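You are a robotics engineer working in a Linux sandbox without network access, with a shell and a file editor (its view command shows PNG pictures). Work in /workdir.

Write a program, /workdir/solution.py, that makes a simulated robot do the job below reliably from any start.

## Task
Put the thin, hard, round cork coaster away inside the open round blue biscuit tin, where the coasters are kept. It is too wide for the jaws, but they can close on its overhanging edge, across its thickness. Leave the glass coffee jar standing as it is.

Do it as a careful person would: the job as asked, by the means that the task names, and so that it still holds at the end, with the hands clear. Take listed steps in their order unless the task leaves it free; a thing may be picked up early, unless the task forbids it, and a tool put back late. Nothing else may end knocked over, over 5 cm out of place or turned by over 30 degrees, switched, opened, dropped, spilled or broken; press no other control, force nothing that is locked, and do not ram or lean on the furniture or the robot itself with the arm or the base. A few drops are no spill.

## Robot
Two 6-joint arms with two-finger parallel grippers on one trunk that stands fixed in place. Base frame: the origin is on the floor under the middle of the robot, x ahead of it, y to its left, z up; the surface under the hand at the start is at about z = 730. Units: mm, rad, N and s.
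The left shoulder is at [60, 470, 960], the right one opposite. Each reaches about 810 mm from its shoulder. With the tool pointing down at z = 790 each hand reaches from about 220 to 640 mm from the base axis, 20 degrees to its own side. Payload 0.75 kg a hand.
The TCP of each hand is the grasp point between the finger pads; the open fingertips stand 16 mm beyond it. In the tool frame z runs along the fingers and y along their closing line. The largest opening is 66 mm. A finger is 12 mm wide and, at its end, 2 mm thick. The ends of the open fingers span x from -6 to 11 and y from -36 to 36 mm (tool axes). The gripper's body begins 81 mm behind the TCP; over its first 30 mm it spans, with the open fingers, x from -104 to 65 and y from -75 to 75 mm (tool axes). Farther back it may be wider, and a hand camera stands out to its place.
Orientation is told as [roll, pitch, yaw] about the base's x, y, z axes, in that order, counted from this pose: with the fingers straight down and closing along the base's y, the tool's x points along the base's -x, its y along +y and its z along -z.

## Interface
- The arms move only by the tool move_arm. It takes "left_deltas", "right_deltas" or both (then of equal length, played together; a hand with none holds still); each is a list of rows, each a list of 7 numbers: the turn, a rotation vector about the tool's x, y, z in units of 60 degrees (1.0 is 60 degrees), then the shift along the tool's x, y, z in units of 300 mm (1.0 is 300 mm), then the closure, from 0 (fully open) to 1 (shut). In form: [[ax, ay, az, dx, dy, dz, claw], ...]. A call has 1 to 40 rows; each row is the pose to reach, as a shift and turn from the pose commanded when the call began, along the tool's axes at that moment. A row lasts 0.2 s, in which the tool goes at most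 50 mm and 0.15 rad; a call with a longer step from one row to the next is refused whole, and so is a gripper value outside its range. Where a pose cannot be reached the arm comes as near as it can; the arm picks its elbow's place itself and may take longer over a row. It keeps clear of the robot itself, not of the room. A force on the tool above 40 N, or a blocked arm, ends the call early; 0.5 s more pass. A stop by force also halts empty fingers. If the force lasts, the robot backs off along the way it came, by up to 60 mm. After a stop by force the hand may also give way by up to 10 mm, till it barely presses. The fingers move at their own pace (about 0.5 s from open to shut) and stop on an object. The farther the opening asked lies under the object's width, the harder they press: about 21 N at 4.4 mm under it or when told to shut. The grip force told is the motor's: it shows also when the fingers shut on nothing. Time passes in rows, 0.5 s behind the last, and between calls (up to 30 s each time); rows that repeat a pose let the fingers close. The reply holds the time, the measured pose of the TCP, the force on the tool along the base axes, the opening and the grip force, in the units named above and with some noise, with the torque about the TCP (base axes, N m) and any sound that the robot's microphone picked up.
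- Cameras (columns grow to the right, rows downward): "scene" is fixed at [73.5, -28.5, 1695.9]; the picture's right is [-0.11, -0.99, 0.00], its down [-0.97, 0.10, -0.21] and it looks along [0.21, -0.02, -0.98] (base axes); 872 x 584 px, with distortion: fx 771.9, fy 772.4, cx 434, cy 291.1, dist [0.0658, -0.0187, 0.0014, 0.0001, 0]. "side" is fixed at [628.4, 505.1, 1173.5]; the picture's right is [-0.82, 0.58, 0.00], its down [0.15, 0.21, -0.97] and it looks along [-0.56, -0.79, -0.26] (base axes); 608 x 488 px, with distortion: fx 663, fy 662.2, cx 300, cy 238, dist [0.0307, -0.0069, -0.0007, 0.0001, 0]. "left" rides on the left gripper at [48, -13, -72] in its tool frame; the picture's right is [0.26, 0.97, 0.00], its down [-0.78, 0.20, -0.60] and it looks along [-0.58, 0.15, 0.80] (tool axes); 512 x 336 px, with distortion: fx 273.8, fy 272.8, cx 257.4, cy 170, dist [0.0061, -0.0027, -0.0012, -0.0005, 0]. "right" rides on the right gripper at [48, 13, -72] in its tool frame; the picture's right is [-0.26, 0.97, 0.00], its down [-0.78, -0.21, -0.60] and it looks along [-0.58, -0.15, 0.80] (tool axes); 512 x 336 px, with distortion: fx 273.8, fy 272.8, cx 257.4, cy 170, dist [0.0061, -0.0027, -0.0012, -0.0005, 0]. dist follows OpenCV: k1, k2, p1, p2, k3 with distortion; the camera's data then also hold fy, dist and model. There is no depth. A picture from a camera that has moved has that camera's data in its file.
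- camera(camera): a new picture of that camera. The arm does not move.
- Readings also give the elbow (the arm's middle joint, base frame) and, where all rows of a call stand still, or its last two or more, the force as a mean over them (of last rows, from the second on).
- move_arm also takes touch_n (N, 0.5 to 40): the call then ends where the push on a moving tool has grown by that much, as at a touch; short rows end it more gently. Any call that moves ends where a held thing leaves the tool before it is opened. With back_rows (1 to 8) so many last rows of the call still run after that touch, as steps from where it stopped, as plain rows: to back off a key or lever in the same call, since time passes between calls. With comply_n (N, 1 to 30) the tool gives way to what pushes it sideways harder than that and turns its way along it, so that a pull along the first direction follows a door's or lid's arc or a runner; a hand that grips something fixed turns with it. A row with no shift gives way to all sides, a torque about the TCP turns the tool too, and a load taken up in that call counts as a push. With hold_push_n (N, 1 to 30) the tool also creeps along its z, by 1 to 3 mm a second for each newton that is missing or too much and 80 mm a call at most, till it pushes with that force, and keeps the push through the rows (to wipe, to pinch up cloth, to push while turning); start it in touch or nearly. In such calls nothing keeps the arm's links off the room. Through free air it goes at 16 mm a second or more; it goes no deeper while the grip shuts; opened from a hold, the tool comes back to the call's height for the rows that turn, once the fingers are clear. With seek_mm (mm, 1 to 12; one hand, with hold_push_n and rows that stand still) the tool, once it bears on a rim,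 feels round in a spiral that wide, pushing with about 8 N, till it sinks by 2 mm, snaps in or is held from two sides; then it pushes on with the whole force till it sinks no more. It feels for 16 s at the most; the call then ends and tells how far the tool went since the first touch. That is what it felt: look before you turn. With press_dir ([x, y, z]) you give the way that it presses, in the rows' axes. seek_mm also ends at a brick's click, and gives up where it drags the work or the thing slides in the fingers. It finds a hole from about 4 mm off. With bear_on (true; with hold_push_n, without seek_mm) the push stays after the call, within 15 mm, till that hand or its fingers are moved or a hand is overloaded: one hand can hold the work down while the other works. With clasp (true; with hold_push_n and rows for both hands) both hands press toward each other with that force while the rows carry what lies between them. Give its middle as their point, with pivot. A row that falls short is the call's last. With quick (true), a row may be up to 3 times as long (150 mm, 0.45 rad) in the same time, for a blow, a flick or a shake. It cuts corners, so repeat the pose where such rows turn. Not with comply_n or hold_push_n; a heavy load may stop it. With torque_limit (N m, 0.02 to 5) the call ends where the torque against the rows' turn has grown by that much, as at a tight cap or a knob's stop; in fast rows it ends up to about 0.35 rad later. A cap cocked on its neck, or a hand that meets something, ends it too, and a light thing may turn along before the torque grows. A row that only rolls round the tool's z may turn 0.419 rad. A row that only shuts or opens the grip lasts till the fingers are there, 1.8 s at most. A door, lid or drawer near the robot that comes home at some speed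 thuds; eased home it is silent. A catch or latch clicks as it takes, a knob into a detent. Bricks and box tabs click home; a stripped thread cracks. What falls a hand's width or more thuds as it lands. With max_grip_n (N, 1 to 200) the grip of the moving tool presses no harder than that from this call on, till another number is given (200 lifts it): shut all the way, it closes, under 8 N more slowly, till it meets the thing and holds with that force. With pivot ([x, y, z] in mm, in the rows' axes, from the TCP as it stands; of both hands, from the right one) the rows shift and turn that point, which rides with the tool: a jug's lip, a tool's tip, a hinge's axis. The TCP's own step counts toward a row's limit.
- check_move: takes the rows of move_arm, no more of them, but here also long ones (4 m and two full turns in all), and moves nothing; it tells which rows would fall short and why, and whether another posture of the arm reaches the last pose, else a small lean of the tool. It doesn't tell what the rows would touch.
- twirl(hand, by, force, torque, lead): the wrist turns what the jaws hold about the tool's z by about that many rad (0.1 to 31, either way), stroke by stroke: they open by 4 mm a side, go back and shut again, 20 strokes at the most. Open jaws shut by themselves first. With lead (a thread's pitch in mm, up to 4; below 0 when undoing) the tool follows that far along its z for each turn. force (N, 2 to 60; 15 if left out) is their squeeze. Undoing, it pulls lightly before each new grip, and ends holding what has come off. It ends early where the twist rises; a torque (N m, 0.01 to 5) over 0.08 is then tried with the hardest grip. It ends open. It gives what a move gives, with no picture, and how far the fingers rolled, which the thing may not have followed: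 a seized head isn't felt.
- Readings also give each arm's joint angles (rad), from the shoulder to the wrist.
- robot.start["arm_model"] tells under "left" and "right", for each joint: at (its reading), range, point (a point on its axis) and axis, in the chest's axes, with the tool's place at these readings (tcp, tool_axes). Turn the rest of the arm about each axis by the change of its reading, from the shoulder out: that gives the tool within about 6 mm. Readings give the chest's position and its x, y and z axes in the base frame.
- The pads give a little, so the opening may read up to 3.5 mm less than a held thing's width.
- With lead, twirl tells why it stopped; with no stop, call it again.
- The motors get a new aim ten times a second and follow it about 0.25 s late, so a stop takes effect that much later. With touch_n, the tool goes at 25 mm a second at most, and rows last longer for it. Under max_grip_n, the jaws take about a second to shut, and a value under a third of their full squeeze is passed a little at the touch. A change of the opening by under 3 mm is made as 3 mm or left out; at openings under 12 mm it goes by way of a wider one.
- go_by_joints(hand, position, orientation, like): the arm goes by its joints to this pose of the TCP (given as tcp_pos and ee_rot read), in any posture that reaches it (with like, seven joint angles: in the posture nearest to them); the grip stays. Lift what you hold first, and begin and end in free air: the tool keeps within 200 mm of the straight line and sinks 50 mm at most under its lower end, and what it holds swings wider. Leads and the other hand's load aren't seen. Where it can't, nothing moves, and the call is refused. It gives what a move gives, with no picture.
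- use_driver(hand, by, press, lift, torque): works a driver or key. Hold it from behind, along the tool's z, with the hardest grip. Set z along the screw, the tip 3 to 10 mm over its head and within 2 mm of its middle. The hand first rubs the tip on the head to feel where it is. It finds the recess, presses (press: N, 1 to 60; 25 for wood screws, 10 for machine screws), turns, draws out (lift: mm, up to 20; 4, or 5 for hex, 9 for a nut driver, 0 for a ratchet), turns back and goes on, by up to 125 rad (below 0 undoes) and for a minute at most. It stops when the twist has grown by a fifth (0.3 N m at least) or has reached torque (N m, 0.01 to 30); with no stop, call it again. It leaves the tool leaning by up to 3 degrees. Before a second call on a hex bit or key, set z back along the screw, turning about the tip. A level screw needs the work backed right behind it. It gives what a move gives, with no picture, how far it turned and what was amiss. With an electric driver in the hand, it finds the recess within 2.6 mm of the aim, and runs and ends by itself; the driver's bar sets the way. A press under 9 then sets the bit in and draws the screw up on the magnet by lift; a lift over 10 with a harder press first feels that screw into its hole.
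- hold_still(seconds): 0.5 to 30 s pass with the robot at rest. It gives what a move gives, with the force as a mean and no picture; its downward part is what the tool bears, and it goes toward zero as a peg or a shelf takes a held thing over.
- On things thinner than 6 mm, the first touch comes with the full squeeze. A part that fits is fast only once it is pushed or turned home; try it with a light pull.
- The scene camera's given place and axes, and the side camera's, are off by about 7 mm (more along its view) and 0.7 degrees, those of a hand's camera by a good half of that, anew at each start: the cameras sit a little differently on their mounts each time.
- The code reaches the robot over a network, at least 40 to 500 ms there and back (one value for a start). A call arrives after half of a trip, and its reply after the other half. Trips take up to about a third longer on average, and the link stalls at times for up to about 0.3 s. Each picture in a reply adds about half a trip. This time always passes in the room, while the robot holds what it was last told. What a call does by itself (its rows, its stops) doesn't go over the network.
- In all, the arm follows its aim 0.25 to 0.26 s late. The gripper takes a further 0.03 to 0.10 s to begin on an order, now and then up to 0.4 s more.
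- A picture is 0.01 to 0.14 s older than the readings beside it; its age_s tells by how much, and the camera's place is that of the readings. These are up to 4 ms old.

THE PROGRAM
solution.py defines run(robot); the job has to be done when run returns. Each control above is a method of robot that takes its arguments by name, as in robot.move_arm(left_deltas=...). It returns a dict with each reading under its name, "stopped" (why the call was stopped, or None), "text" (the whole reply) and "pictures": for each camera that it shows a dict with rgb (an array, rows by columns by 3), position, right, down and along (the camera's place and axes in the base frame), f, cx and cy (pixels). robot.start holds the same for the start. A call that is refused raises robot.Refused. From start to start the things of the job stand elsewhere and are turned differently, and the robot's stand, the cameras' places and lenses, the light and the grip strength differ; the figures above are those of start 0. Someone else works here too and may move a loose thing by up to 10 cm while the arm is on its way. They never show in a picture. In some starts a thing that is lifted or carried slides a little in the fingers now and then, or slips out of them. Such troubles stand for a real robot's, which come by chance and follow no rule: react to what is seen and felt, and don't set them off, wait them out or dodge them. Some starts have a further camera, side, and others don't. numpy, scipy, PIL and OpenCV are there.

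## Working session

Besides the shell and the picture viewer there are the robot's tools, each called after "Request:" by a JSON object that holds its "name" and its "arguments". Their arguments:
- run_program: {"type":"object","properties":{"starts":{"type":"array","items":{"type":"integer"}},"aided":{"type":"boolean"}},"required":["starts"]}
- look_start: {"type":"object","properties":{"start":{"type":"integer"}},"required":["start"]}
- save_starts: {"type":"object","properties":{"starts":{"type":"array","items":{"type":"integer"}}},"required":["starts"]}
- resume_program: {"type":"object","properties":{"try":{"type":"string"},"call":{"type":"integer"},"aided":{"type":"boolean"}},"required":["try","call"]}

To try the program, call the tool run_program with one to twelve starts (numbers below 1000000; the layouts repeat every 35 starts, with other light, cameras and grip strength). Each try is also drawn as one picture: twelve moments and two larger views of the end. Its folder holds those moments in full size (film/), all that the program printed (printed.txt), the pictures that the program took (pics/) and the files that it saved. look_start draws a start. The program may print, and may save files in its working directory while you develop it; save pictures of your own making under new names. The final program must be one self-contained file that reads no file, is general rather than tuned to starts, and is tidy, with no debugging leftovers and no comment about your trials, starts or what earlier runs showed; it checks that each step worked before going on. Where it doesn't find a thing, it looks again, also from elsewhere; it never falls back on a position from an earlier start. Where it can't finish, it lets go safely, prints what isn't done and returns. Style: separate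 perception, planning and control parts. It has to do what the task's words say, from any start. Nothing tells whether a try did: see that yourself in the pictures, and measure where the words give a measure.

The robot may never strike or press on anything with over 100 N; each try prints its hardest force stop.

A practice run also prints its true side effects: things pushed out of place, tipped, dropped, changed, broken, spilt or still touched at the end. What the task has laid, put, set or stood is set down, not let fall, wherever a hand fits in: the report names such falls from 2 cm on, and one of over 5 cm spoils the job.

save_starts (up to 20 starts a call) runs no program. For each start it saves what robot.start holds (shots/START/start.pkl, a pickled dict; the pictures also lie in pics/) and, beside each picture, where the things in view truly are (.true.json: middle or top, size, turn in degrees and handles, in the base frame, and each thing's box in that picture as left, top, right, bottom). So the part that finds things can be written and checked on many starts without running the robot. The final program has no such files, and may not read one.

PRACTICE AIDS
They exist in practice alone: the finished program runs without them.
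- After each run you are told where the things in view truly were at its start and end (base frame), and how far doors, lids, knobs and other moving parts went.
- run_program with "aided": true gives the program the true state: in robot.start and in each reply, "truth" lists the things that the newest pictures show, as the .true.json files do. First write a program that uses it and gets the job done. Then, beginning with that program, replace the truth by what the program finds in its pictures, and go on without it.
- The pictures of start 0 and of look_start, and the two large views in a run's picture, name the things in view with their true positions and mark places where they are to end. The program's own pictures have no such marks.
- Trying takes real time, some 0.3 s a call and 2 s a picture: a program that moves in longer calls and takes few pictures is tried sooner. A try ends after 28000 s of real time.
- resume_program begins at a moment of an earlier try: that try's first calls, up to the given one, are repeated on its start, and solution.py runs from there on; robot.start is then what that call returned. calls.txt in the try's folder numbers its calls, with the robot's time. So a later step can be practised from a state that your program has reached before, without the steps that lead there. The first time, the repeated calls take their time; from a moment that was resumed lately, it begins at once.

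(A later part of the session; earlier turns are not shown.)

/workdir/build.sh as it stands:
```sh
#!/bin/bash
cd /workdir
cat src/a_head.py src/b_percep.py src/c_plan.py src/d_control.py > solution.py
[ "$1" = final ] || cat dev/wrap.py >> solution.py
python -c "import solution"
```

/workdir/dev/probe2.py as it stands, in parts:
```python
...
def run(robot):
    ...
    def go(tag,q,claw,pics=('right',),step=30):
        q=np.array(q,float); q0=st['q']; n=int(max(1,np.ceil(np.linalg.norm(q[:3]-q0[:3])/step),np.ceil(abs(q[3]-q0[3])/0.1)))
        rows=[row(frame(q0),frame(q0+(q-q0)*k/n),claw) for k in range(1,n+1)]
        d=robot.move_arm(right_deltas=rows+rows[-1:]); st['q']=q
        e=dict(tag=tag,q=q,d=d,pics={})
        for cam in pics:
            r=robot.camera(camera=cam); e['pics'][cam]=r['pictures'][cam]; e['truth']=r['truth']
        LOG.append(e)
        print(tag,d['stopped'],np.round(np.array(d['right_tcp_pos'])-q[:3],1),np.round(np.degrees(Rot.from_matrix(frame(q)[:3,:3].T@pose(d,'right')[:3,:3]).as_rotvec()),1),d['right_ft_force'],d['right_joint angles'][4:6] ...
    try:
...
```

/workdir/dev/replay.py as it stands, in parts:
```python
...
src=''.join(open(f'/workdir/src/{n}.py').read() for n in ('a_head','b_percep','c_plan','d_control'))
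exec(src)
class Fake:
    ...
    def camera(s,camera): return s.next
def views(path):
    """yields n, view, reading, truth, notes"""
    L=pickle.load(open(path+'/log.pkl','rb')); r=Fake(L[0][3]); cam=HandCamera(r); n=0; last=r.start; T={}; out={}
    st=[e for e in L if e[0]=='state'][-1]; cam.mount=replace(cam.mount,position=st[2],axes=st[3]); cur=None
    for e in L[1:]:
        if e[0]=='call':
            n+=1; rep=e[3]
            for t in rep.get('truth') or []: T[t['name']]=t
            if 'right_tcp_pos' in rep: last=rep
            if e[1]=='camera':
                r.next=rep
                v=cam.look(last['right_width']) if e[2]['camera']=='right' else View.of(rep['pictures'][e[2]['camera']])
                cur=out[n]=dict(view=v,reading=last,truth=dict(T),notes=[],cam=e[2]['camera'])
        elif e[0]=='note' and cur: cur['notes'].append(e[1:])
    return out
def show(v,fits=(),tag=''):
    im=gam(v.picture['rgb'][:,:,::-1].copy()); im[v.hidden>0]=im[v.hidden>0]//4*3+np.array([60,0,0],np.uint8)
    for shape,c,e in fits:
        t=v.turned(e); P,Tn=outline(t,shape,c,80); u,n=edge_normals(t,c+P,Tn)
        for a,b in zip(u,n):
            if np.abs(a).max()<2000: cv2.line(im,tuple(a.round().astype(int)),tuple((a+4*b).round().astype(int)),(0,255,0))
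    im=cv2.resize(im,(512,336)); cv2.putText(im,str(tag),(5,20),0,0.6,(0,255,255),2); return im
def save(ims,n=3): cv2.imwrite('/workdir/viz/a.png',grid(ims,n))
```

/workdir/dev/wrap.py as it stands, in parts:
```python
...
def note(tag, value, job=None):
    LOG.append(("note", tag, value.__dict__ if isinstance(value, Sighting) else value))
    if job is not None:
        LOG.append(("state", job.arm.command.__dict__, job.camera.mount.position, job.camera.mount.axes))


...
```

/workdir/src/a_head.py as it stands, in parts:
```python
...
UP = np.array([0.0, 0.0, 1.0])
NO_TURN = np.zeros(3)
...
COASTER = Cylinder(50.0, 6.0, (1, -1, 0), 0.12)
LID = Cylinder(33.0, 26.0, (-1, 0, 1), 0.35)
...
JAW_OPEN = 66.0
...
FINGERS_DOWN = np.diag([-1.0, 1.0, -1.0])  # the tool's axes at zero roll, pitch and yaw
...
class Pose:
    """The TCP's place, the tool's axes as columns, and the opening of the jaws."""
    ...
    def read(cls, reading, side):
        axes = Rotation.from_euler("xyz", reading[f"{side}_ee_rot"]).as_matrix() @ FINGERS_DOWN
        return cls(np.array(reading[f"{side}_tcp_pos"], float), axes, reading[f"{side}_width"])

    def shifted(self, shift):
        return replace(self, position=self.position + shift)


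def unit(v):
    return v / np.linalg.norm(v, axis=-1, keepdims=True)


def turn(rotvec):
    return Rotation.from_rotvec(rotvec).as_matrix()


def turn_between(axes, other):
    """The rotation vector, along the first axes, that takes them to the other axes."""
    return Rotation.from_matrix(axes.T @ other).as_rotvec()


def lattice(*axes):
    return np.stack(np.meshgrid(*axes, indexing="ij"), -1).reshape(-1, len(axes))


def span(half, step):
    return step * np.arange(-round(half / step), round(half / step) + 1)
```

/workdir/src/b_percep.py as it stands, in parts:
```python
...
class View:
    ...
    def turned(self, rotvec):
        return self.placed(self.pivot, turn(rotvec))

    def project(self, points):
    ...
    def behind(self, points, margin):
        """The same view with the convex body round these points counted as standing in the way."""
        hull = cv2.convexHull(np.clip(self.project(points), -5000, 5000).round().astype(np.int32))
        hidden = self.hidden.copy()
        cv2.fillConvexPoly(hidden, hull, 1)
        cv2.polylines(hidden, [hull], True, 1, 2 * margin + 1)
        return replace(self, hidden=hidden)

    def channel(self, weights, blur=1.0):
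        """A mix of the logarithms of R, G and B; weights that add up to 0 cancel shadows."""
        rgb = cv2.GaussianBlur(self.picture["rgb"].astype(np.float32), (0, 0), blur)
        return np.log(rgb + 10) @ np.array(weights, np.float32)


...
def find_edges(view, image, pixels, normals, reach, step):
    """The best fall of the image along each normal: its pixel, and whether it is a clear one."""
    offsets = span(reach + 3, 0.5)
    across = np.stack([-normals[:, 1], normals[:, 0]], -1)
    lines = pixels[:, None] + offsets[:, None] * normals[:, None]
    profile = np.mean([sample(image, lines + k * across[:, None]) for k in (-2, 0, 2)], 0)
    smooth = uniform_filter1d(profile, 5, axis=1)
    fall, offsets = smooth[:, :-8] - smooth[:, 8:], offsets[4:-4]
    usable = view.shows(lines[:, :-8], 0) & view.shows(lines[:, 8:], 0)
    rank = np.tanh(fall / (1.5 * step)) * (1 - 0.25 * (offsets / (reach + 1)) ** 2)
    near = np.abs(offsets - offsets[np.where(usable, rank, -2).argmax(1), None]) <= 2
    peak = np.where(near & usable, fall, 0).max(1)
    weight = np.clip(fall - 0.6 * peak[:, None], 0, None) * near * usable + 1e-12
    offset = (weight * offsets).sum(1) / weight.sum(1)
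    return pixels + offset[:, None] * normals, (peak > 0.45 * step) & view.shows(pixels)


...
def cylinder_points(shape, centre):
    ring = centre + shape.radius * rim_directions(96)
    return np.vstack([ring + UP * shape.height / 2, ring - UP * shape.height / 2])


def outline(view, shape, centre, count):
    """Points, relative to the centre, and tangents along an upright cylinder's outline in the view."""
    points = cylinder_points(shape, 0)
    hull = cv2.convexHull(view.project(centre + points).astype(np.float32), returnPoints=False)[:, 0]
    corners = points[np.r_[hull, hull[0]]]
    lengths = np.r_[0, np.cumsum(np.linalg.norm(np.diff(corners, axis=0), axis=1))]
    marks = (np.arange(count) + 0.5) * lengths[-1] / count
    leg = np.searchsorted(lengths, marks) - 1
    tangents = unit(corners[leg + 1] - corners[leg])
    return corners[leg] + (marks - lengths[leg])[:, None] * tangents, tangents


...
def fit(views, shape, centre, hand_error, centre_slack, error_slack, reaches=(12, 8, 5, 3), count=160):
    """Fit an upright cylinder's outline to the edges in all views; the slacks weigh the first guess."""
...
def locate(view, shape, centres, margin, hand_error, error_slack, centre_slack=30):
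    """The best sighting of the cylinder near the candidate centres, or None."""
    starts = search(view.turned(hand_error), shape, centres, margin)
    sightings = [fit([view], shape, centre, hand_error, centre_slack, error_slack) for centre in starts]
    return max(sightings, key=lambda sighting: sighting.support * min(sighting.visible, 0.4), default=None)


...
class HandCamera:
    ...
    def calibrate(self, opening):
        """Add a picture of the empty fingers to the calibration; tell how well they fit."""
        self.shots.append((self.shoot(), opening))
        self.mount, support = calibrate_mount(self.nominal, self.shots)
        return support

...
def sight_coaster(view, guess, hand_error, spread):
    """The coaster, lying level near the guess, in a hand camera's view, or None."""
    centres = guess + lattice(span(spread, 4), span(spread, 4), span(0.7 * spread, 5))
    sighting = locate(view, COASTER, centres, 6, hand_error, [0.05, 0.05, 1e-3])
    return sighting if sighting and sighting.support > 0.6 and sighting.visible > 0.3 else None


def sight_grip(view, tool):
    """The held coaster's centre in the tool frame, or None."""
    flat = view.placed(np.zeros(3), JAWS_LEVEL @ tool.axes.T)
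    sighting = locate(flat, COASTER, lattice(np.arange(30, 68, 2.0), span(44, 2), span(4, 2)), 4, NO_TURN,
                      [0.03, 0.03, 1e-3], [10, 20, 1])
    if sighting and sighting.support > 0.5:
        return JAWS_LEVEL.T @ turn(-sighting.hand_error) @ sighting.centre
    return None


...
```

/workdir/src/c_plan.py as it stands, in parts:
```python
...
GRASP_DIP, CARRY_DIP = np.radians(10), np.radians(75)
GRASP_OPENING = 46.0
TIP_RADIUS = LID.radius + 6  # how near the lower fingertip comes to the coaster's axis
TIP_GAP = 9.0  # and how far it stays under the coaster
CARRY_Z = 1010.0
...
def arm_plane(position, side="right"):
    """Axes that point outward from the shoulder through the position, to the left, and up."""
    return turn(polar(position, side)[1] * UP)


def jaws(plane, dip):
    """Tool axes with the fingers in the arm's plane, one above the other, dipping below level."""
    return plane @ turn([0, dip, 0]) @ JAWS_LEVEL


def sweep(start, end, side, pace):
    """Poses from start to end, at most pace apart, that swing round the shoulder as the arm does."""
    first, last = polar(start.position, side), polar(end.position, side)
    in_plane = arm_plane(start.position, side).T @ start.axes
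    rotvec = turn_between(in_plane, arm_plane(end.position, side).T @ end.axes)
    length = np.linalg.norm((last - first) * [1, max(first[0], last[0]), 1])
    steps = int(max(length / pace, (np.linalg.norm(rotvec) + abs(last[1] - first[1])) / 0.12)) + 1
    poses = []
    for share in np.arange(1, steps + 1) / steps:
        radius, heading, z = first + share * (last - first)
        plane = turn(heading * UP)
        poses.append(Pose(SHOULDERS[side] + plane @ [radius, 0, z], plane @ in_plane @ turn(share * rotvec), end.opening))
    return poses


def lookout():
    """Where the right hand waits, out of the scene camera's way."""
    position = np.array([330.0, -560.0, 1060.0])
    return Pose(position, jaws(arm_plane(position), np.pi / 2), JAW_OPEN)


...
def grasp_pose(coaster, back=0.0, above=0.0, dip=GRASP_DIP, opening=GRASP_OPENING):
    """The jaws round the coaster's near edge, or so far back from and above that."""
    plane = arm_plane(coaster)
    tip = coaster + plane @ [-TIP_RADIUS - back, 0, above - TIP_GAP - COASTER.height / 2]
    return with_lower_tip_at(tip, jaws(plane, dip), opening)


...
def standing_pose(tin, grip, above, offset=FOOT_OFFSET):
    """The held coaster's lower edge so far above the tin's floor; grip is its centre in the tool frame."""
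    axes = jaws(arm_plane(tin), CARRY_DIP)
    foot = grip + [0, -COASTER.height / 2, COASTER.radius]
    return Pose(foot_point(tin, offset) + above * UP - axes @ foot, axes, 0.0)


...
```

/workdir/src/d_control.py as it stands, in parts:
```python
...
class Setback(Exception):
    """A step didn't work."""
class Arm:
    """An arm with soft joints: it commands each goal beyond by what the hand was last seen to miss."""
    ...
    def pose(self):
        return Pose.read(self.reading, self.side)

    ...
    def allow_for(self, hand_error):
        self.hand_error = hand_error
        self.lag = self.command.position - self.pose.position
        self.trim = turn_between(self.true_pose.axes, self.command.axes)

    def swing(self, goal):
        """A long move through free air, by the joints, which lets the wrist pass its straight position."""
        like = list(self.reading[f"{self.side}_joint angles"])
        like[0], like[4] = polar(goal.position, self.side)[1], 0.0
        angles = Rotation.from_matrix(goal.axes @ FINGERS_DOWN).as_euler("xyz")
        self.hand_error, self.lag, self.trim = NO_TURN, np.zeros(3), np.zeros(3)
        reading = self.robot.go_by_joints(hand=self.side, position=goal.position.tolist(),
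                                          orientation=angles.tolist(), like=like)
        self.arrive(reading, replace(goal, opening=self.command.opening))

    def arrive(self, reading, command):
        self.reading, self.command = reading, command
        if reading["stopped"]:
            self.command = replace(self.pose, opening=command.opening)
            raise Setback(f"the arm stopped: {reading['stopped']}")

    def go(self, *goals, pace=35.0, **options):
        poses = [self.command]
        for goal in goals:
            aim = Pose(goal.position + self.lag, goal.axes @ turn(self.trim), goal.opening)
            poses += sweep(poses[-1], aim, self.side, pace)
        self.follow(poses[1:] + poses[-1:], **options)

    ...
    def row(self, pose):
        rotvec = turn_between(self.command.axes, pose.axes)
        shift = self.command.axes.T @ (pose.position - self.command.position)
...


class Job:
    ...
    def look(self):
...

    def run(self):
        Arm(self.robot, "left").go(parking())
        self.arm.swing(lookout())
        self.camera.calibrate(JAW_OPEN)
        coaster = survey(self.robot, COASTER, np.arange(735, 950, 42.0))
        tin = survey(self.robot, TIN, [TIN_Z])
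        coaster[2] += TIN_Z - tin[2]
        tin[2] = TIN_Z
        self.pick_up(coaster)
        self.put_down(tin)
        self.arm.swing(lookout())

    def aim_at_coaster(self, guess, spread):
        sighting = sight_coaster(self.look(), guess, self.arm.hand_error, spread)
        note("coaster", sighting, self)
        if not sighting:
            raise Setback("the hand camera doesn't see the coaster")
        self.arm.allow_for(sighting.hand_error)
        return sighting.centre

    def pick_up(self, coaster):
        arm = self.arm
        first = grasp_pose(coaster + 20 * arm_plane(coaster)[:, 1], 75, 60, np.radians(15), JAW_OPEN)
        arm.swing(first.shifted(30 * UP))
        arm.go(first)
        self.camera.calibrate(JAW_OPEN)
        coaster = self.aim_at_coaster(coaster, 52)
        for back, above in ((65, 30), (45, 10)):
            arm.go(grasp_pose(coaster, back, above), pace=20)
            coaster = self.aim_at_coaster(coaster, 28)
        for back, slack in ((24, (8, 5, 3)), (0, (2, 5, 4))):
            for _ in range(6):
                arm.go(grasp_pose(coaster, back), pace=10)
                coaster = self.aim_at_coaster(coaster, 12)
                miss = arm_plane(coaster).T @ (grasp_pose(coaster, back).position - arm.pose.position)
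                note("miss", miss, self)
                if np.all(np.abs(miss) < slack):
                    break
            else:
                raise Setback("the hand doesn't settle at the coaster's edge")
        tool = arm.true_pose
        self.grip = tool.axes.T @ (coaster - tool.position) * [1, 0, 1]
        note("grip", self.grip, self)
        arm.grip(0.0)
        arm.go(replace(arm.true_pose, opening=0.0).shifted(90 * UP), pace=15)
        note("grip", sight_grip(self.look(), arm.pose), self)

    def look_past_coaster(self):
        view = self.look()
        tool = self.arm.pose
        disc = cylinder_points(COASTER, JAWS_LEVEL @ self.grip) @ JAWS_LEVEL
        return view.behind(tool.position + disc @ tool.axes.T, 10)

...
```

```bash
cd /workdir && python dev/rep.py runs/008_start* | cut -c1-150
```

```text
== runs/008_start0
  9 t 12.3 tcp[272. -49. 975.] w65.9 coaster  dX[ 31.2 -15.8  -3.5] E[-3.4 -7.4  0. ] s1.00 v1.00
 11 t 15.3 tcp[320. -52. 933.] w46.1 coaster  dX[ 30.4 -14.8  -1.7] E[-3.5 -6.8 -0. ] s0.96 v0.74
 13 t 17.1 tcp[334. -30. 920.] w46.1 coaster  dX[ 26.9 -13.9  -0.9] E[-3.3 -7.   0. ] s0.97 v0.70
 15 t 19.1 tcp[341. -11. 913.] w46.1 coaster  dX[ 26.6 -12.8  -1.3] E[-3.4 -7.2 -0. ] s0.96 v0.72
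 15 t 19.1 tcp[341. -11. 913.] w46.1 miss     [-0.1  1.  -1.9]  coaster[350.0, 68.0, 899.0] tilt0
 17 t 21.1 tcp[353.  10. 911.] w46.1 coaster  dX[ 26.1 -11.3  -1.5] E[-3.7 -7.3 -0. ] s0.89 v0.74
 17 t 21.1 tcp[353.  10. 911.] w46.1 miss     [1.  1.  0.2]  coaster[350.0, 68.0, 899.0] tilt0
 17 t 21.1 tcp[353.  10. 911.] w46.1 grip     [ 4.2 -0.  53.3]  coaster[350.0, 68.0, 899.0] tilt0
 20 t 25.4 tcp[352.  15. 979.] w5.0 grip     [ 3.  -0.3 56.3]  coaster[352.0, 73.0, 967.0] tilt12
== runs/008_start12
  9 t 11.4 tcp[172.   3. 997.] w66.1 coaster  dX[14.4 -2.8 -7.6] E[ 1.4 -1.7 -0. ] s0.97 v0.90
 11 t 14.1 tcp[205.  11. 928.] w46.1 coaster  dX[15.4 -0.  -9.8] E[ 0.6 -0.7  0. ] s0.98 v0.73
 13 t 15.8 tcp[214.  36. 914.] w46.1 coaster  dX[ -6.8 -20.1   3.5] E[ 1.8 -4.6 -0. ] s0.87 v0.61
 15 t 17.5 tcp[202.  38. 905.] w46.1 coaster  dX[ 9.6 -5.8 -4.6] E[ 0.6 -2.5 -0. ] s0.85 v0.79
 15 t 17.5 tcp[202.  38. 905.] w46.1 miss     [16.8 -8.5  2.6]  coaster[223.0, 130.0, 899.0] tilt0
 17 t 19.1 tcp[211.  52. 917.] w46.1 coaster  dX[15.6  0.3 -7.5] E[ 0.9 -1.2 -0. ] s0.96 v0.84
 17 t 19.1 tcp[211.  52. 917.] w46.1 miss     [  8.   -6.8 -12.5]  coaster[223.0, 130.0, 899.0] tilt0
 19 t 20.9 tcp[221.  58. 904.] w46.1 coaster  dX[12.3 -1.7 -5.4] E[ 1.5 -1.4 -0. ] s0.94 v0.70
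 19 t 20.9 tcp[221.  58. 904.] w46.1 miss     [-2.8  2.8  2.5]  coaster[223.0, 130.0, 899.0] tilt0
 21 t 22.7 tcp[226.  78. 908.] w46.1 coaster  dX[-14.7 -18.    6.1] E[ 3.1 -6.4 -0. ] s0.73 v0.60
 21 t 22.7 tcp[226.  78. 908.] w46.1 miss     [-22.2  23.1  10.7]  coaster[223.0, 130.0, 899.0] tilt0
 23 t 24.8 tcp[200.  66. 904.] w46.1 coaster  dX[-28.2 -26.9  11.9] E[ 3.7 -7.1 -0. ] s0.66 v0.66
 23 t 24.8 tcp[200.  66. 904.] w46.1 miss     [-16.   10.9  19.8]  coaster[223.0, 130.0, 899.0] tilt0
 25 t 26.7 tcp[184.  54. 927.] w46.1 coaster  dX[-22.  -24.2  16.5] E[ 6.2 -4.8 -0. ] s0.61 v0.89
 25 t 26.7 tcp[184.  54. 927.] w46.1 miss     [ 3.  -6.8  2.3]  coaster[223.0, 130.0, 899.0] tilt0
 27 t 28.1 tcp[188.  52. 923.] w46.1 coaster  dX[14.2 -2.3 -6.3] E[ 0.9 -1.7 -0. ] s0.97 v1.00
 27 t 28.1 tcp[188.  52. 923.] w46.1 miss     [ 35.9 -28.9 -16.7]  coaster[223.0, 130.0, 899.0] tilt0
 29 t 30.4 tcp[226.  78. 924.] w45.8 coaster  dX[ 12.   -8.  -14.4] E[-10.2  -1.2  -0. ] s0.91 v0.65
 29 t 30.4 tcp[226.  78. 924.] w45.8 miss     [ -4.5   0.8 -18.7]  coaster[223.0, 132.0, 906.0] tilt11
 31 t 32.1 tcp[227.  78. 908.] w46.1 coaster  None
== runs/008_start3
  9 t 11.4 tcp[376.  46. 987.] w66.0 coaster  dX[ 0.2  2.4 -1.9] E[-1.  -1.3 -0. ] s0.95 v0.96
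 11 t 14.3 tcp[388.  38. 940.] w45.9 coaster  dX[ 1.   4.8 -4.1] E[-1.5 -0.4  0. ] s0.93 v0.76
 13 t 16.2 tcp[402.  53. 911.] w45.9 coaster  dX[-5.1  2.1  0.4] E[-0.6 -1.   0. ] s0.99 v0.66
 15 t 18.1 tcp[408.  72. 914.] w45.9 coaster  dX[-2.   3.5 -0.3] E[-0.8 -1.   0. ] s0.96 v0.74
 15 t 18.1 tcp[408.  72. 914.] w45.9 miss     [ 2.4 -1.3 -1.7]  coaster[450.0, 134.0, 899.0] tilt0
 17 t 20.1 tcp[422.  94. 912.] w45.9 coaster  dX[-0.6  3.5 -0.7] E[-1. -1.  0.] s0.92 v0.78
 17 t 20.1 tcp[422.  94. 912.] w45.9 miss     [ 0.4 -2.6 -0.1]  coaster[450.0, 134.0, 899.0] tilt0
 17 t 20.1 tcp[422.  94. 912.] w45.9 grip     [ 0.4 -0.  52.7]  coaster[450.0, 134.0, 899.0] tilt0
 20 t 24.2 tcp[424.  96. 973.] w4.8 grip     [ 0.8 -0.6 59.6]  coaster[452.0, 137.0, 962.0] tilt12
 23 t 28.6 tcp[ 355.  -91. 1006.] w4.8 tin1     dX[ 4.8  3.6 -1.2] E[ 1.  -1.4  0. ] s0.97 v0.49 tin[ 383. -148.]
 25 t 31.0 tcp[ 394. -138.  985.] w4.8 tin1     dX[ 7.6  3.2 -0.8] E[ 1.  -1.9  0. ] s0.99 v0.42 tin[ 383. -148.]
 25 t 31.0 tcp[ 394. -138.  985.] w4.8 tinN     dX[ 4.2  3.  -0.8] E[ 0.9 -1.   0.4] s0.96 v0.42 tin[ 383. -148.]
 27 t 33.0 tcp[ 398. -136.  959.] w4.8 tinL     dX[ 5.1  3.4 -1.5] E[ 1.  -1.5  0.4] s0.98 v0.39 tin[ 383. -148.]
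 29 t 35.4 tcp[ 408. -124.  886.] w4.8 tinL     dX[ 4.1  1.6 -1.9] E[ 1.  -1.5  0.4] s0.96 v0.16 tin[ 383. -148.]
 31 t 37.4 tcp[ 419. -115.  844.] w4.8 tinL     dX[ 2.8  0.3 -1.7] E[ 1.1 -1.5  0.4] s0.95 v0.12 tin[ 383. -148.]
 33 t 39.0 tcp[ 424. -112.  836.] w4.8 tinL     dX[ 2.2  0.6 -1.5] E[ 1.1 -1.5  0.4] s1.00 v0.11 tin[ 383. -148.]
 33 t 39.0 tcp[ 424. -112.  836.] w4.8 miss     [-3.7  2.  -4.5]  coaster[431.0, -102.0, 784.0] tilt76
 34 t 43.6 tcp[ 380. -155.  756.] w60.3 miss     [-0.3 -0.9  7. ]  coaster[403.0, -124.0, 737.0] tilt0
== runs/008_start6
  9 t 11.5 tcp[ 272. -132.  995.] w65.9 coaster  dX[ 31.6 -24.7  -5.8] E[-1.  -3.2  0. ] s0.99 v0.82
 11 t 13.7 tcp[ 312. -158.  937.] w46.1 coaster  dX[ 39.3 -25.3  -6.3] E[-0.5 -1.3  0. ] s0.93 v0.93
 13 t 15.1 tcp[ 329. -146.  912.] w46.1 coaster  dX[ 37.8 -24.6  -4.7] E[ 0.  -1.3  0. ] s0.97 v0.75
 15 t 16.7 tcp[ 344. -128.  910.] w46.1 coaster  dX[ 32.9 -24.3  -2.7] E[ 0.4 -1.7  0. ] s0.97 v0.72
 15 t 16.7 tcp[ 344. -128.  910.] w46.1 miss     [-2.9  5.4  0.1]  coaster[350.0, -42.0, 899.0] tilt0
 17 t 17.8 tcp[ 340. -126.  904.] w46.1 coaster  dX[ 34.8 -23.8  -3.4] E[ 0.1 -1.6 -0. ] s0.98 v0.77
 17 t 17.8 tcp[ 340. -126.  904.] w46.1 miss     [-0.3 -0.3  4.5]  coaster[350.0, -42.0, 899.0] tilt0
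 19 t 18.9 tcp[ 340. -126.  904.] w46.1 coaster  dX[ 35.8 -23.4  -3.6] E[ 0.1 -1.5 -0. ] s0.98 v0.77
 19 t 18.9 tcp[ 340. -126.  904.] w46.1 miss     [ 0.8 -0.9  4.8]  coaster[350.0, -42.0, 899.0] tilt0
 21 t 19.9 tcp[ 340. -125.  906.] w46.1 coaster  dX[ 36.  -23.7  -3.9] E[-0.  -1.6 -0. ] s0.96 v0.79
 21 t 19.9 tcp[ 340. -125.  906.] w46.1 miss     [ 0.3 -1.5  2. ]  coaster[350.0, -42.0, 899.0] tilt0
 23 t 21.4 tcp[ 356. -108.  921.] w46.1 coaster  dX[ 36.5 -22.1  -3. ] E[ 0.6 -3.1 -0. ] s0.93 v0.77
 23 t 21.4 tcp[ 356. -108.  921.] w46.1 miss     [  8.5  -0.2 -10.4]  coaster[354.0, -38.0, 900.0] tilt2
 25 t 22.7 tcp[ 362. -102.  911.] w46.1 coaster  dX[ 33.4 -22.4  -2.7] E[ 0.6 -2.8 -0. ] s0.90 v0.76
 25 t 22.7 tcp[ 362. -102.  911.] w46.1 miss     [ 3.2  3.3 -0.2]  coaster[357.0, -34.0, 900.0] tilt1
 27 t 23.9 tcp[363. -98. 910.] w46.1 coaster  dX[ 33.2 -22.2  -0.9] E[ 2.  -3.6 -0. ] s0.90 v0.78
 27 t 23.9 tcp[363. -98. 910.] w46.1 miss     [4.3 3.  2.8]  coaster[359.0, -29.0, 900.0] tilt3
 29 t 25.0 tcp[362. -95. 902.] w46.1 coaster  dX[ 33.1 -22.2  -0.1] E[ 2.4 -4.2 -0. ] s0.91 v0.76
 29 t 25.0 tcp[362. -95. 902.] w46.1 miss     [ 5.4  0.8 11.1]  coaster[361.0, -26.0, 900.0] tilt3
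 31 t 26.3 tcp[363. -89. 906.] w46.1 coaster  dX[ 33.1 -21.4   2. ] E[ 3.7 -5.5 -0. ] s0.95 v0.80
 31 t 26.3 tcp[363. -89. 906.] w46.1 miss     [ 7.4 -1.2  9.5]  coaster[365.0, -21.0, 900.0] tilt5
 33 t 27.6 tcp[367. -82. 914.] w46.1 coaster  dX[ 35.  -19.9   3.3] E[ 5.1 -7.  -0. ] s0.95 v0.83
 33 t 27.6 tcp[367. -82. 914.] w46.1 miss     [10.8 -3.1  2.6]  coaster[370.0, -14.0, 900.0] tilt8
```

```bash
cd /workdir/dev; python - <<'EOF'
from replay import *
V=views('../runs/008_start12'); ims=[]
for n in (9,11,13,15,21,23):
    s=[v for t,v in V[n]['notes'] if t=='coaster'][0]
    ims.append(show(V[n]['view'],[(COASTER,s['centre'],s['hand_error'])],n))
for n in (13,15,21):
    c=V[n]['view'].channel(COASTER.colour); ims.append(cv2.cvtColor(np.clip(128+c*300,0,255).astype(np.uint8),cv2.COLOR_GRAY2BGR))
save(ims,3)
EOF
```

```text
(no output)
```

View /workdir/viz/a.png

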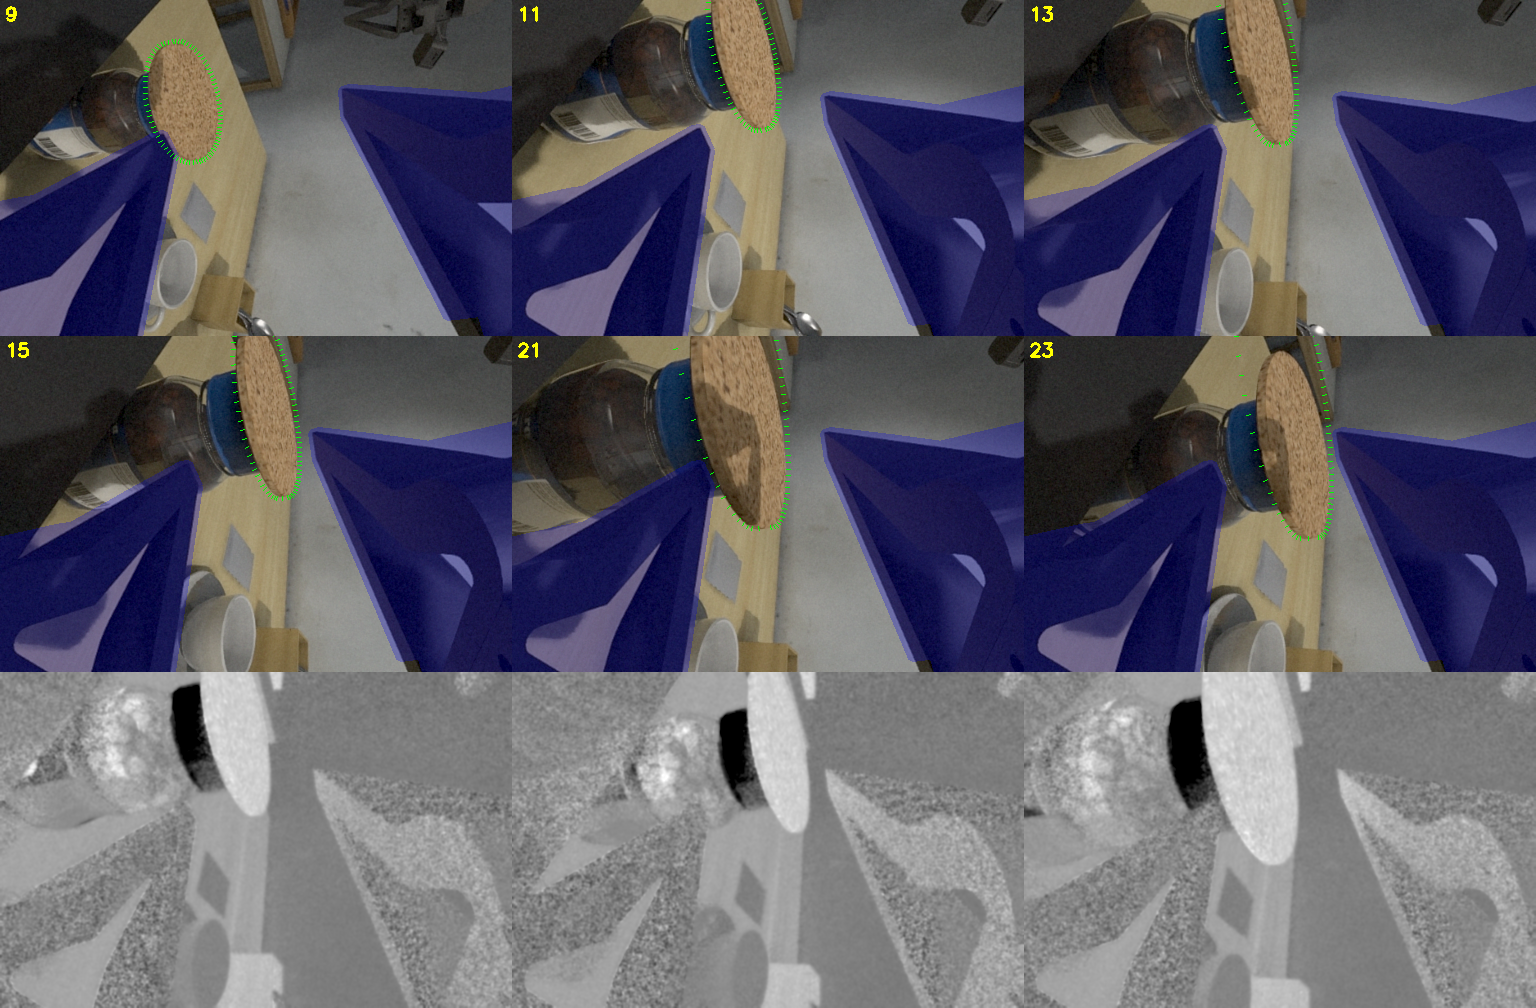

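```bash
cd /workdir && cat src/a_head.py src/b_percep.py src/c_plan.py src/d_control.py > solution.py && cat >> solution.py <<'EOF'

def run(robot):
    arm = Arm(robot, "right") if "right_tcp_pos" in robot.start else None
    print(robot.start["right_joint angles"])
    tin = np.array([272., -208, 772.5])
    goal = standing_pose(tin + 60 * arm_plane(tin)[:, 1], np.array([4., 0, 53]), 205, 30)
    print(goal.position)
    print(robot.check_move(right_deltas=[arm.row(replace(goal, opening=0))])["text"][-400:])
    arm.command = replace(arm.command, opening=0.)
    for g in (goal, goal.shifted(-40 * arm_plane(tin)[:, 1]), standing_pose(tin, np.array([4., 0, 53]), 205, 30)):
        try:
            arm.swing(g); print("ok", g.position, arm.reading["right_joint angles"]); break
        except robot.Refused as e:
            print(e)
EOF
sed -n 17,22p runs/008_start0/calls.txt
```

```text
17 21.4 s camera
18 23.0 s move_arm
19 25.4 s move_arm
20 25.6 s camera
```

Request:
{"name": "resume_program", "arguments": {"try": "008_start0", "call": 19}}

```text
start 0: the program ran to its end; ended at 26 s after 4 calls; force stops 0; side effects: coaster is still touched; picture: runs/009_start0/film.png
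truly, at the start (base frame, mm): coaster middle [350.0, 68.0, 899.0], turned -90.0 degrees; biscuit tin middle [291.0, -194.0, 772.0], turned -85.0 degrees; lid middle [350.0, 68.0, 883.0], turned -90.0 degrees; coffee jar middle [350.0, 68.0, 811.0], turned -90.0 degrees; cup middle [564.0, -29.0, 767.0], turned -86.0 degrees; saucer middle [563.0, -12.0, 741.0], turned -90.0 degrees; kettle switch middle [676.0, -308.0, 929.0], turned to -0.0 degrees (shut 0.0, open 14.0); kettle lid middle [690.0, -217.0, 924.0], turned to -0.0 degrees (shut 0.0, open 82.0); silver sachet middle [537.0, 248.0, 733.0]; electric kettle middle [685.0, -252.0, 831.0], turned -99.0 degrees
truly, at the end (base frame, mm): coaster middle [352.0, 73.0, 968.0], turned -89.0 degrees; biscuit tin middle [291.0, -194.0, 772.0], turned -85.0 degrees; lid middle [350.0, 68.0, 883.0], turned -90.0 degrees; coffee jar middle [350.0, 68.0, 811.0], turned -90.0 degrees; cup middle [564.0, -29.0, 767.0], turned -86.0 degrees; saucer middle [563.0, -12.0, 741.0], turned -90.0 degrees; silver sachet middle [537.0, 248.0, 733.0]
truly, parts that move: kettle switch turns from 0 (shut) to 14 (open) degrees: -0 at the start, -0 to -0 on the way, -0 at the end; kettle lid turns from 0 (shut) to 82 (open) degrees: -0 at the start, -0 to -0 on the way, -0 at the end
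[1.007, 0.318, 0.0, 1.991, -0.122, -0.511, 1.806]
[ 231.87328866 -166.72727115 1039.26681724]
right hand would fall short: row 1 (row 1: the arm can't take that pose from this posture; short by 166.0 mm and 0.803 rad; another posture of the arm reaches the last pose)
it found no way there; nothing moved
it found no way there; nothing moved
it found no way there; nothing moved
```

```bash
cd /workdir && cat src/a_head.py src/b_percep.py src/c_plan.py src/d_control.py > solution.py && cat >> solution.py <<'EOF'

def run(robot):
    arm = Arm(robot, "right")
    arm.command = lookout()
    for p in ([280., -40, 1010], [380., 50, 1010], [280, -150, 1010]):
      p = np.array(p)
      for dipstep in (35, 15):
        out = []
        for off in (0, 0.1, 0.2, 0.4, 0.8, 1.5, 3):
            goal = Pose(p, jaws(arm_plane(p), np.radians(10)), 66.)
            poses = [replace(q, axes=q.axes @ turn([0, np.radians(off), 0])) for q in sweep(arm.command, goal, "right", dipstep)][-40:]
            t = robot.check_move(right_deltas=[arm.row(q) for q in poses])["text"]
            out.append("short" if "short" in t else "ok")
        print(p, len(poses), out)
EOF
```

```text
(no output)
```

Request:
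{"name": "resume_program", "arguments": {"try": "008_start0", "call": 2}}

```text
start 0: the program ran to its end; ended at 16 s after 42 calls; force stops 0; side effects: none; picture: runs/010_start0/film.png
truly, at the start (base frame, mm): coaster middle [350.0, 68.0, 899.0], turned -90.0 degrees; biscuit tin middle [291.0, -194.0, 772.0], turned -85.0 degrees; lid middle [350.0, 68.0, 883.0], turned -90.0 degrees; coffee jar middle [350.0, 68.0, 811.0], turned -90.0 degrees; cup middle [564.0, -29.0, 767.0], turned -86.0 degrees; saucer middle [563.0, -12.0, 741.0], turned -90.0 degrees; kettle switch middle [676.0, -308.0, 929.0], turned to -0.0 degrees (shut 0.0, open 14.0); kettle lid middle [690.0, -217.0, 924.0], turned to -0.0 degrees (shut 0.0, open 82.0); silver sachet middle [537.0, 248.0, 733.0]; electric kettle middle [685.0, -252.0, 831.0], turned -99.0 degrees
truly, at the end (base frame, mm): coaster middle [350.0, 68.0, 899.0], turned -90.0 degrees; biscuit tin middle [291.0, -194.0, 772.0], turned -85.0 degrees; lid middle [350.0, 68.0, 883.0], turned -90.0 degrees; car leaflet middle [559.0, -652.0, 729.0], its own corners [[696.0, -533.0, 729.0], [401.0, -562.0, 729.0], [422.0, -771.0, 729.0], [717.0, -742.0, 730.0]], 100% lying open; silver sachet middle [537.0, 248.0, 733.0]; coffee jar middle [350.0, 68.0, 811.0], turned -90.0 degrees
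truly, parts that move: kettle switch turns from 0 (shut) to 14 (open) degrees: -0 at the start, -0 to -0 on the way, -0 at the end; kettle lid turns from 0 (shut) to 82 (open) degrees: -0 at the start, -0 to -0 on the way, -0 at the end
[ 280.  -40. 1010.] 24 ['ok', 'ok', 'short', 'short', 'short', 'short', 'ok']
[ 280.  -40. 1010.] 40 ['ok', 'ok', 'short', 'short', 'short', 'ok', 'ok']
[ 380.   50. 1010.] 26 ['ok', 'ok', 'ok', 'short', 'short', 'short', 'ok']
[ 380.   50. 1010.] 40 ['ok', 'ok', 'ok', 'short', 'short', 'ok', 'ok']
[ 280 -150 1010] 23 ['ok', 'ok', 'short', 'short', 'short', 'short', 'ok']
[ 280 -150 1010] 35 ['ok', 'ok', 'ok', 'short', 'short', 'short', 'ok']
```

```bash
cd /workdir && python - <<'EOF'
s=open('src/b_percep.py').read()
s=s.replace('''    lengths = np.r_[0, np.cumsum(np.linalg.norm(np.diff(corners, axis=0), axis=1))]
    marks = (np.arange(count) + 0.5) * lengths[-1] / count
    leg = np.searchsorted(lengths, marks) - 1
    tangents = unit(corners[leg + 1] - corners[leg])
    return corners[leg] + (marks - lengths[leg])[:, None] * tangents, tangents
''','''    steps = np.linalg.norm(np.diff(unit(centre + corners - view.position), axis=0), axis=1)
    legs = np.interp((np.arange(count) + 0.5) / count * steps.sum(), np.r_[0, steps.cumsum()], np.arange(len(corners)))
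    starts, ends = corners[legs.astype(int)], corners[legs.astype(int) + 1]
    return starts + legs[:, None] % 1 * (ends - starts), unit(ends - starts)
''')
s=s.replace('''    """The best fall of the image along each normal: its pixel, and whether it is a clear one."""
''','''    """The fall from the inner level along each normal: its pixel, and whether it is a clear one."""
''')
s=s.replace('''    rank = np.tanh(fall / (1.5 * step)) * (1 - 0.25 * (offsets / (reach + 1)) ** 2)
''','''    level = np.percentile(smooth[usable[:, 0], 0], 40) if usable[:, 0].any() else 0
    upper = np.maximum(smooth, level - 1.4 * step)
    rank = np.tanh((upper[:, :-8] - upper[:, 8:]) / (1.5 * step)) * (1 - 0.25 * (offsets / (reach + 1)) ** 2)
''')
s=s.replace('''    near = np.abs(offsets - offsets[np.where(usable, rank, -2).argmax(1), None]) <= 2
''','''    near = np.abs(offsets - offsets[np.where(usable, rank, -2).argmax(1), None]) <= 2.5
''')
s=s.replace('''def sight_grip(''','''def track_coaster(view, last):
    """The coaster from close by, where part of it is out of view, or None if it isn't near its last place."""
    sighting = fit([view], COASTER, last.centre, last.hand_error, 1.0, [0.005, 0.005, 1e-4], reaches=(16, 10, 6, 3))
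    return sighting if sighting.support > 0.6 else None


def sight_lid(view, coaster):
    """The centre of the lid under a sighted coaster, or None."""
    clear = view.turned(coaster.hand_error).behind(cylinder_points(COASTER, coaster.centre), 3)
    under = coaster.centre - UP * (COASTER.height + LID.height) / 2
    sighting = locate(clear, LID, under + lattice(span(24, 2), span(24, 2), [0]), 4, NO_TURN, 1e-4, [20, 20, 0.1])
    note("lid", sighting)
    return sighting.centre if sighting and sighting.support > 0.6 and sighting.visible > 0.2 else None


def sight_grip(''')
open('src/b_percep.py','w').write(s)

s=open('src/c_plan.py').read()
s=s.replace('''def sweep(''','''def in_plane(position, dip, opening):
    return Pose(position, jaws(arm_plane(position), dip), opening)


def sweep(''').replace("in_plane = arm_plane","local = arm_plane").replace("turn_between(in_plane,","turn_between(local,").replace("plane @ in_plane @","plane @ local @")
s=s.replace('''    position = np.array([330.0, -560.0, 1060.0])
    return Pose(position, jaws(arm_plane(position), np.pi / 2), JAW_OPEN)''','''    return in_plane(np.array([330.0, -560.0, 1060.0]), np.pi / 2, JAW_OPEN)''')
s=s.replace('''def sweep(''','''def squared(pose):
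    """The nearest pose with the fingers exactly in the arm's plane."""
    ahead, _, up = arm_plane(pose.position).T @ pose.axes[:, 2]
    return in_plane(pose.position, np.arctan2(-up, ahead), pose.opening)


def sweep(''')
s=s.replace("GRASP_OPENING = 46.0","GRASP_OPENING = 48.0").replace("TIP_GAP = 9.0","TIP_GAP = 10.0")
open('src/c_plan.py','w').write(s)

s=open('src/d_control.py').read()
a=s.index('    def swing('); b=s.index('    def arrive(')
s=s[:a]+'''    def travel(self, goal):
        """A long move.  The wrist passes its straight position only with the fingers exactly in the
        arm's plane, so the command is first set to such a pose outright."""
        self.hand_error, self.lag, self.trim = NO_TURN, np.zeros(3), np.zeros(3)
        here = squared(self.command)
        self.go(here)
        angles = Rotation.from_matrix(here.axes @ FINGERS_DOWN).as_euler("xyz")
        self.arrive(self.robot.go_by_joints(hand=self.side, position=here.position.tolist(), orientation=angles.tolist(),
                                            like=self.reading[f"{self.side}_joint angles"]), here)
        self.go(squared(goal))

'''+s[b:]
s=s.replace("self.arm.swing(lookout())\n        self.camera","self.arm.go(lookout())\n        self.camera").replace(".swing(",".travel(")
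a=s.index('    def aim_at_coaster('); b=s.index('        tool = arm.true_pose\n')
s=s[:a]+'''    def aim_at_coaster(self, guess, spread):
        view = self.look()
        sighting = sight_coaster(view, guess, self.arm.hand_error, spread)
        note("coaster", sighting, self)
        if not sighting:
            raise Setback("the hand camera doesn't see the coaster")
        sight_lid(view, sighting)
        self.arm.allow_for(sighting.hand_error)
        return sighting

    def reach_round_edge(self, coaster):
        """Step up to the coaster.  All steps go forward, so the joints' friction acts alike in them."""
        arm = self.arm
        for back, above, slack in ((44, 4, (15, 15, 15)), (20, 0, (6, 10, 5)), (0, 0, (4, 8, 6))):
            arm.go(grasp_pose(coaster.centre, back, above), pace=10)
            view = self.look()
            coaster = track_coaster(view, coaster)
            note("coaster", coaster, self)
            if not coaster:
                return None
            sight_lid(view, coaster)
            arm.allow_for(coaster.hand_error)
            miss = arm_plane(coaster.centre).T @ (grasp_pose(coaster.centre, back, above).position - arm.pose.position)
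            note("miss", miss, self)
            if np.any(np.abs(miss) > slack):
                return None
        return coaster.centre

    def pick_up(self, guess):
        arm = self.arm
        first = grasp_pose(guess + 20 * arm_plane(guess)[:, 1], 80, 60, np.radians(15), JAW_OPEN)
        arm.travel(first.shifted(30 * UP))
        arm.go(first)
        self.camera.calibrate(JAW_OPEN)
        sighting = self.aim_at_coaster(guess, 52)
        for _ in range(3):
            arm.go(grasp_pose(sighting.centre + 8 * arm_plane(guess)[:, 1], 70, 26), pace=20)
            sighting = self.aim_at_coaster(sighting.centre, 24)
            coaster = self.reach_round_edge(sighting)
            if coaster is not None:
                break
            arm.go(grasp_pose(sighting.centre, 60), grasp_pose(sighting.centre, 90, 50), pace=20)
        else:
            raise Setback("the hand doesn't settle at the coaster's edge")
'''+s[b:]
s=s.replace('''        arm.go(replace(arm.true_pose, opening=0.0).shifted(90 * UP), pace=15)
''','''        arm.go(replace(arm.true_pose, opening=0.0).shifted(100 * UP), pace=15)
''')
open('src/d_control.py','w').write(s)
EOF
./build.sh; cd dev; echo 'def note(*a): pass' > /tmp/n.py; sed -i 's/^exec(src)$/exec(src)\ndef note(*a): pass/' replay.py; cat > ev2.py <<'EOF'
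from replay import *
np.set_printoptions(suppress=True,precision=1,linewidth=200)
for p in sys.argv[1:]:
    V=views(p); last=None; k=0; print('==',p)
    for n,e in V.items():
        s=[v for t,v in e['notes'] if t=='coaster']
        if not s: continue
        tr=np.array(e['truth']['coaster']['centre']); tl=np.array(e['truth']['lid']['centre']); v=e['view']
        if k<2: f=sight_coaster(v,tr if k==0 else last.centre,NO_TURN if k==0 else last.hand_error,52 if k==0 else 24)
        else: f=track_coaster(v,last)
        k+=1
        if f is None: print(n,None); continue
        last=f; lid=sight_lid(v,f)
        print(n,f.centre-tr,np.degrees(f.hand_error[:2]),f'{f.support:.2f} {f.visible:.2f} lid',None if lid is None else ((lid-f.centre)-(tl-tr))[:2])
        if k>7: break
EOF
python ev2.py ../runs/008_start{12,6,0}
```

```text
== ../runs/008_start12
9 [15.  -2.4 -6.8] [ 1.5 -1.9] 1.00 0.89 lid [0.5 0.3]
11 [ 17.1   1.7 -11.1] [ 0.4 -0.8] 0.99 0.80 lid [-0.7 -0.5]
13 [16.4  2.3 -9.9] [ 0.2 -0.8] 0.85 0.78 lid [-0.1 -1.3]
15 [15.6  1.9 -9.8] [-0.2 -1. ] 0.93 0.89 lid [ 0.8 -1.9]
17 [16.5  1.9 -8.9] [ 0.6 -1. ] 0.93 0.90 lid [-0.4 -0.1]
19 [16.1  2.1 -8. ] [ 0.8 -0.9] 0.90 0.79 lid [-1. -0.]
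21 [15.3  1.3 -7.2] [ 0.9 -1. ] 0.85 0.81 lid [-0.8 -0.7]
23 [15.  -0.5 -6.6] [ 1.2 -1.2] 0.88 1.00 lid [ 0.2 -1. ]
== ../runs/008_start6
9 [ 32.1 -24.7  -5.7] [-1.  -3.4] 1.00 0.79 lid [0.  1.4]
11 [ 39.7 -25.2  -6.7] [-0.6 -1.3] 0.92 0.95 lid [0.  0.6]
13 [ 39.9 -24.3  -5.8] [-0.4 -1.2] 0.92 0.82 lid [0.2 1. ]
15 [ 38.7 -22.9  -5.4] [-0.2 -1.2] 0.92 0.82 lid [-1.   0.6]
17 [ 38.2 -22.7  -4.9] [-0.1 -1.2] 0.98 0.86 lid [-0.6  0.3]
19 [ 38.1 -22.6  -4.6] [-0.1 -1.3] 0.98 0.86 lid [-0.5  0.1]
21 [ 37.7 -23.   -4.8] [-0.1 -1.3] 0.98 0.86 lid [-0.3  0.2]
23 [ 36.9 -22.2  -3.5] [ 0.4 -3. ] 0.93 0.79 lid [-2.9 -0.6]
== ../runs/008_start0
9 [ 31.4 -15.8  -3.3] [-3.5 -7.6] 1.00 1.00 lid [0.8 0.2]
11 [ 36.6 -10.8  -6.3] [-4.2 -6.3] 0.98 0.83 lid [-0.6 -0.6]
13 [35.2 -9.6 -5.9] [-4.1 -6.1] 0.94 0.79 lid [-1.7 -0.3]
15 [33.9 -9.3 -5.4] [-4.1 -6.1] 0.92 0.82 lid [-2.4 -0. ]
17 [31.3 -8.5 -4.5] [-4.  -6.1] 0.89 0.83 lid [-2.2 -0.4]
```

```bash
cd /workdir/dev; python - <<'EOF'
from replay import *
np.set_printoptions(suppress=True,precision=1,linewidth=200)
for p in ('007_start7','008_start0','008_start3','008_start6','008_start12'):
    V=views('../runs/'+p); e=V[9]; tr=e['truth']['coaster']
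    f=sight_coaster(e['view'],np.array(tr['centre']),NO_TURN,52)
    px=e['view'].turned(f.hand_error).project(cylinder_points(COASTER,f.centre))
    print(p,tr.get('box'),px.min(0),px.max(0))
EOF
```

```text
007_start7 None [165.2  45.3] [238.1 167.8]
008_start0 None [187.2  46.6] [240.6 162.8]
008_start3 None [142.7  15.9] [226.7 154.2]
008_start6 None [157.5  80.1] [223.7 193.4]
008_start12 None [147.1  42.6] [217.8 159.8]
```

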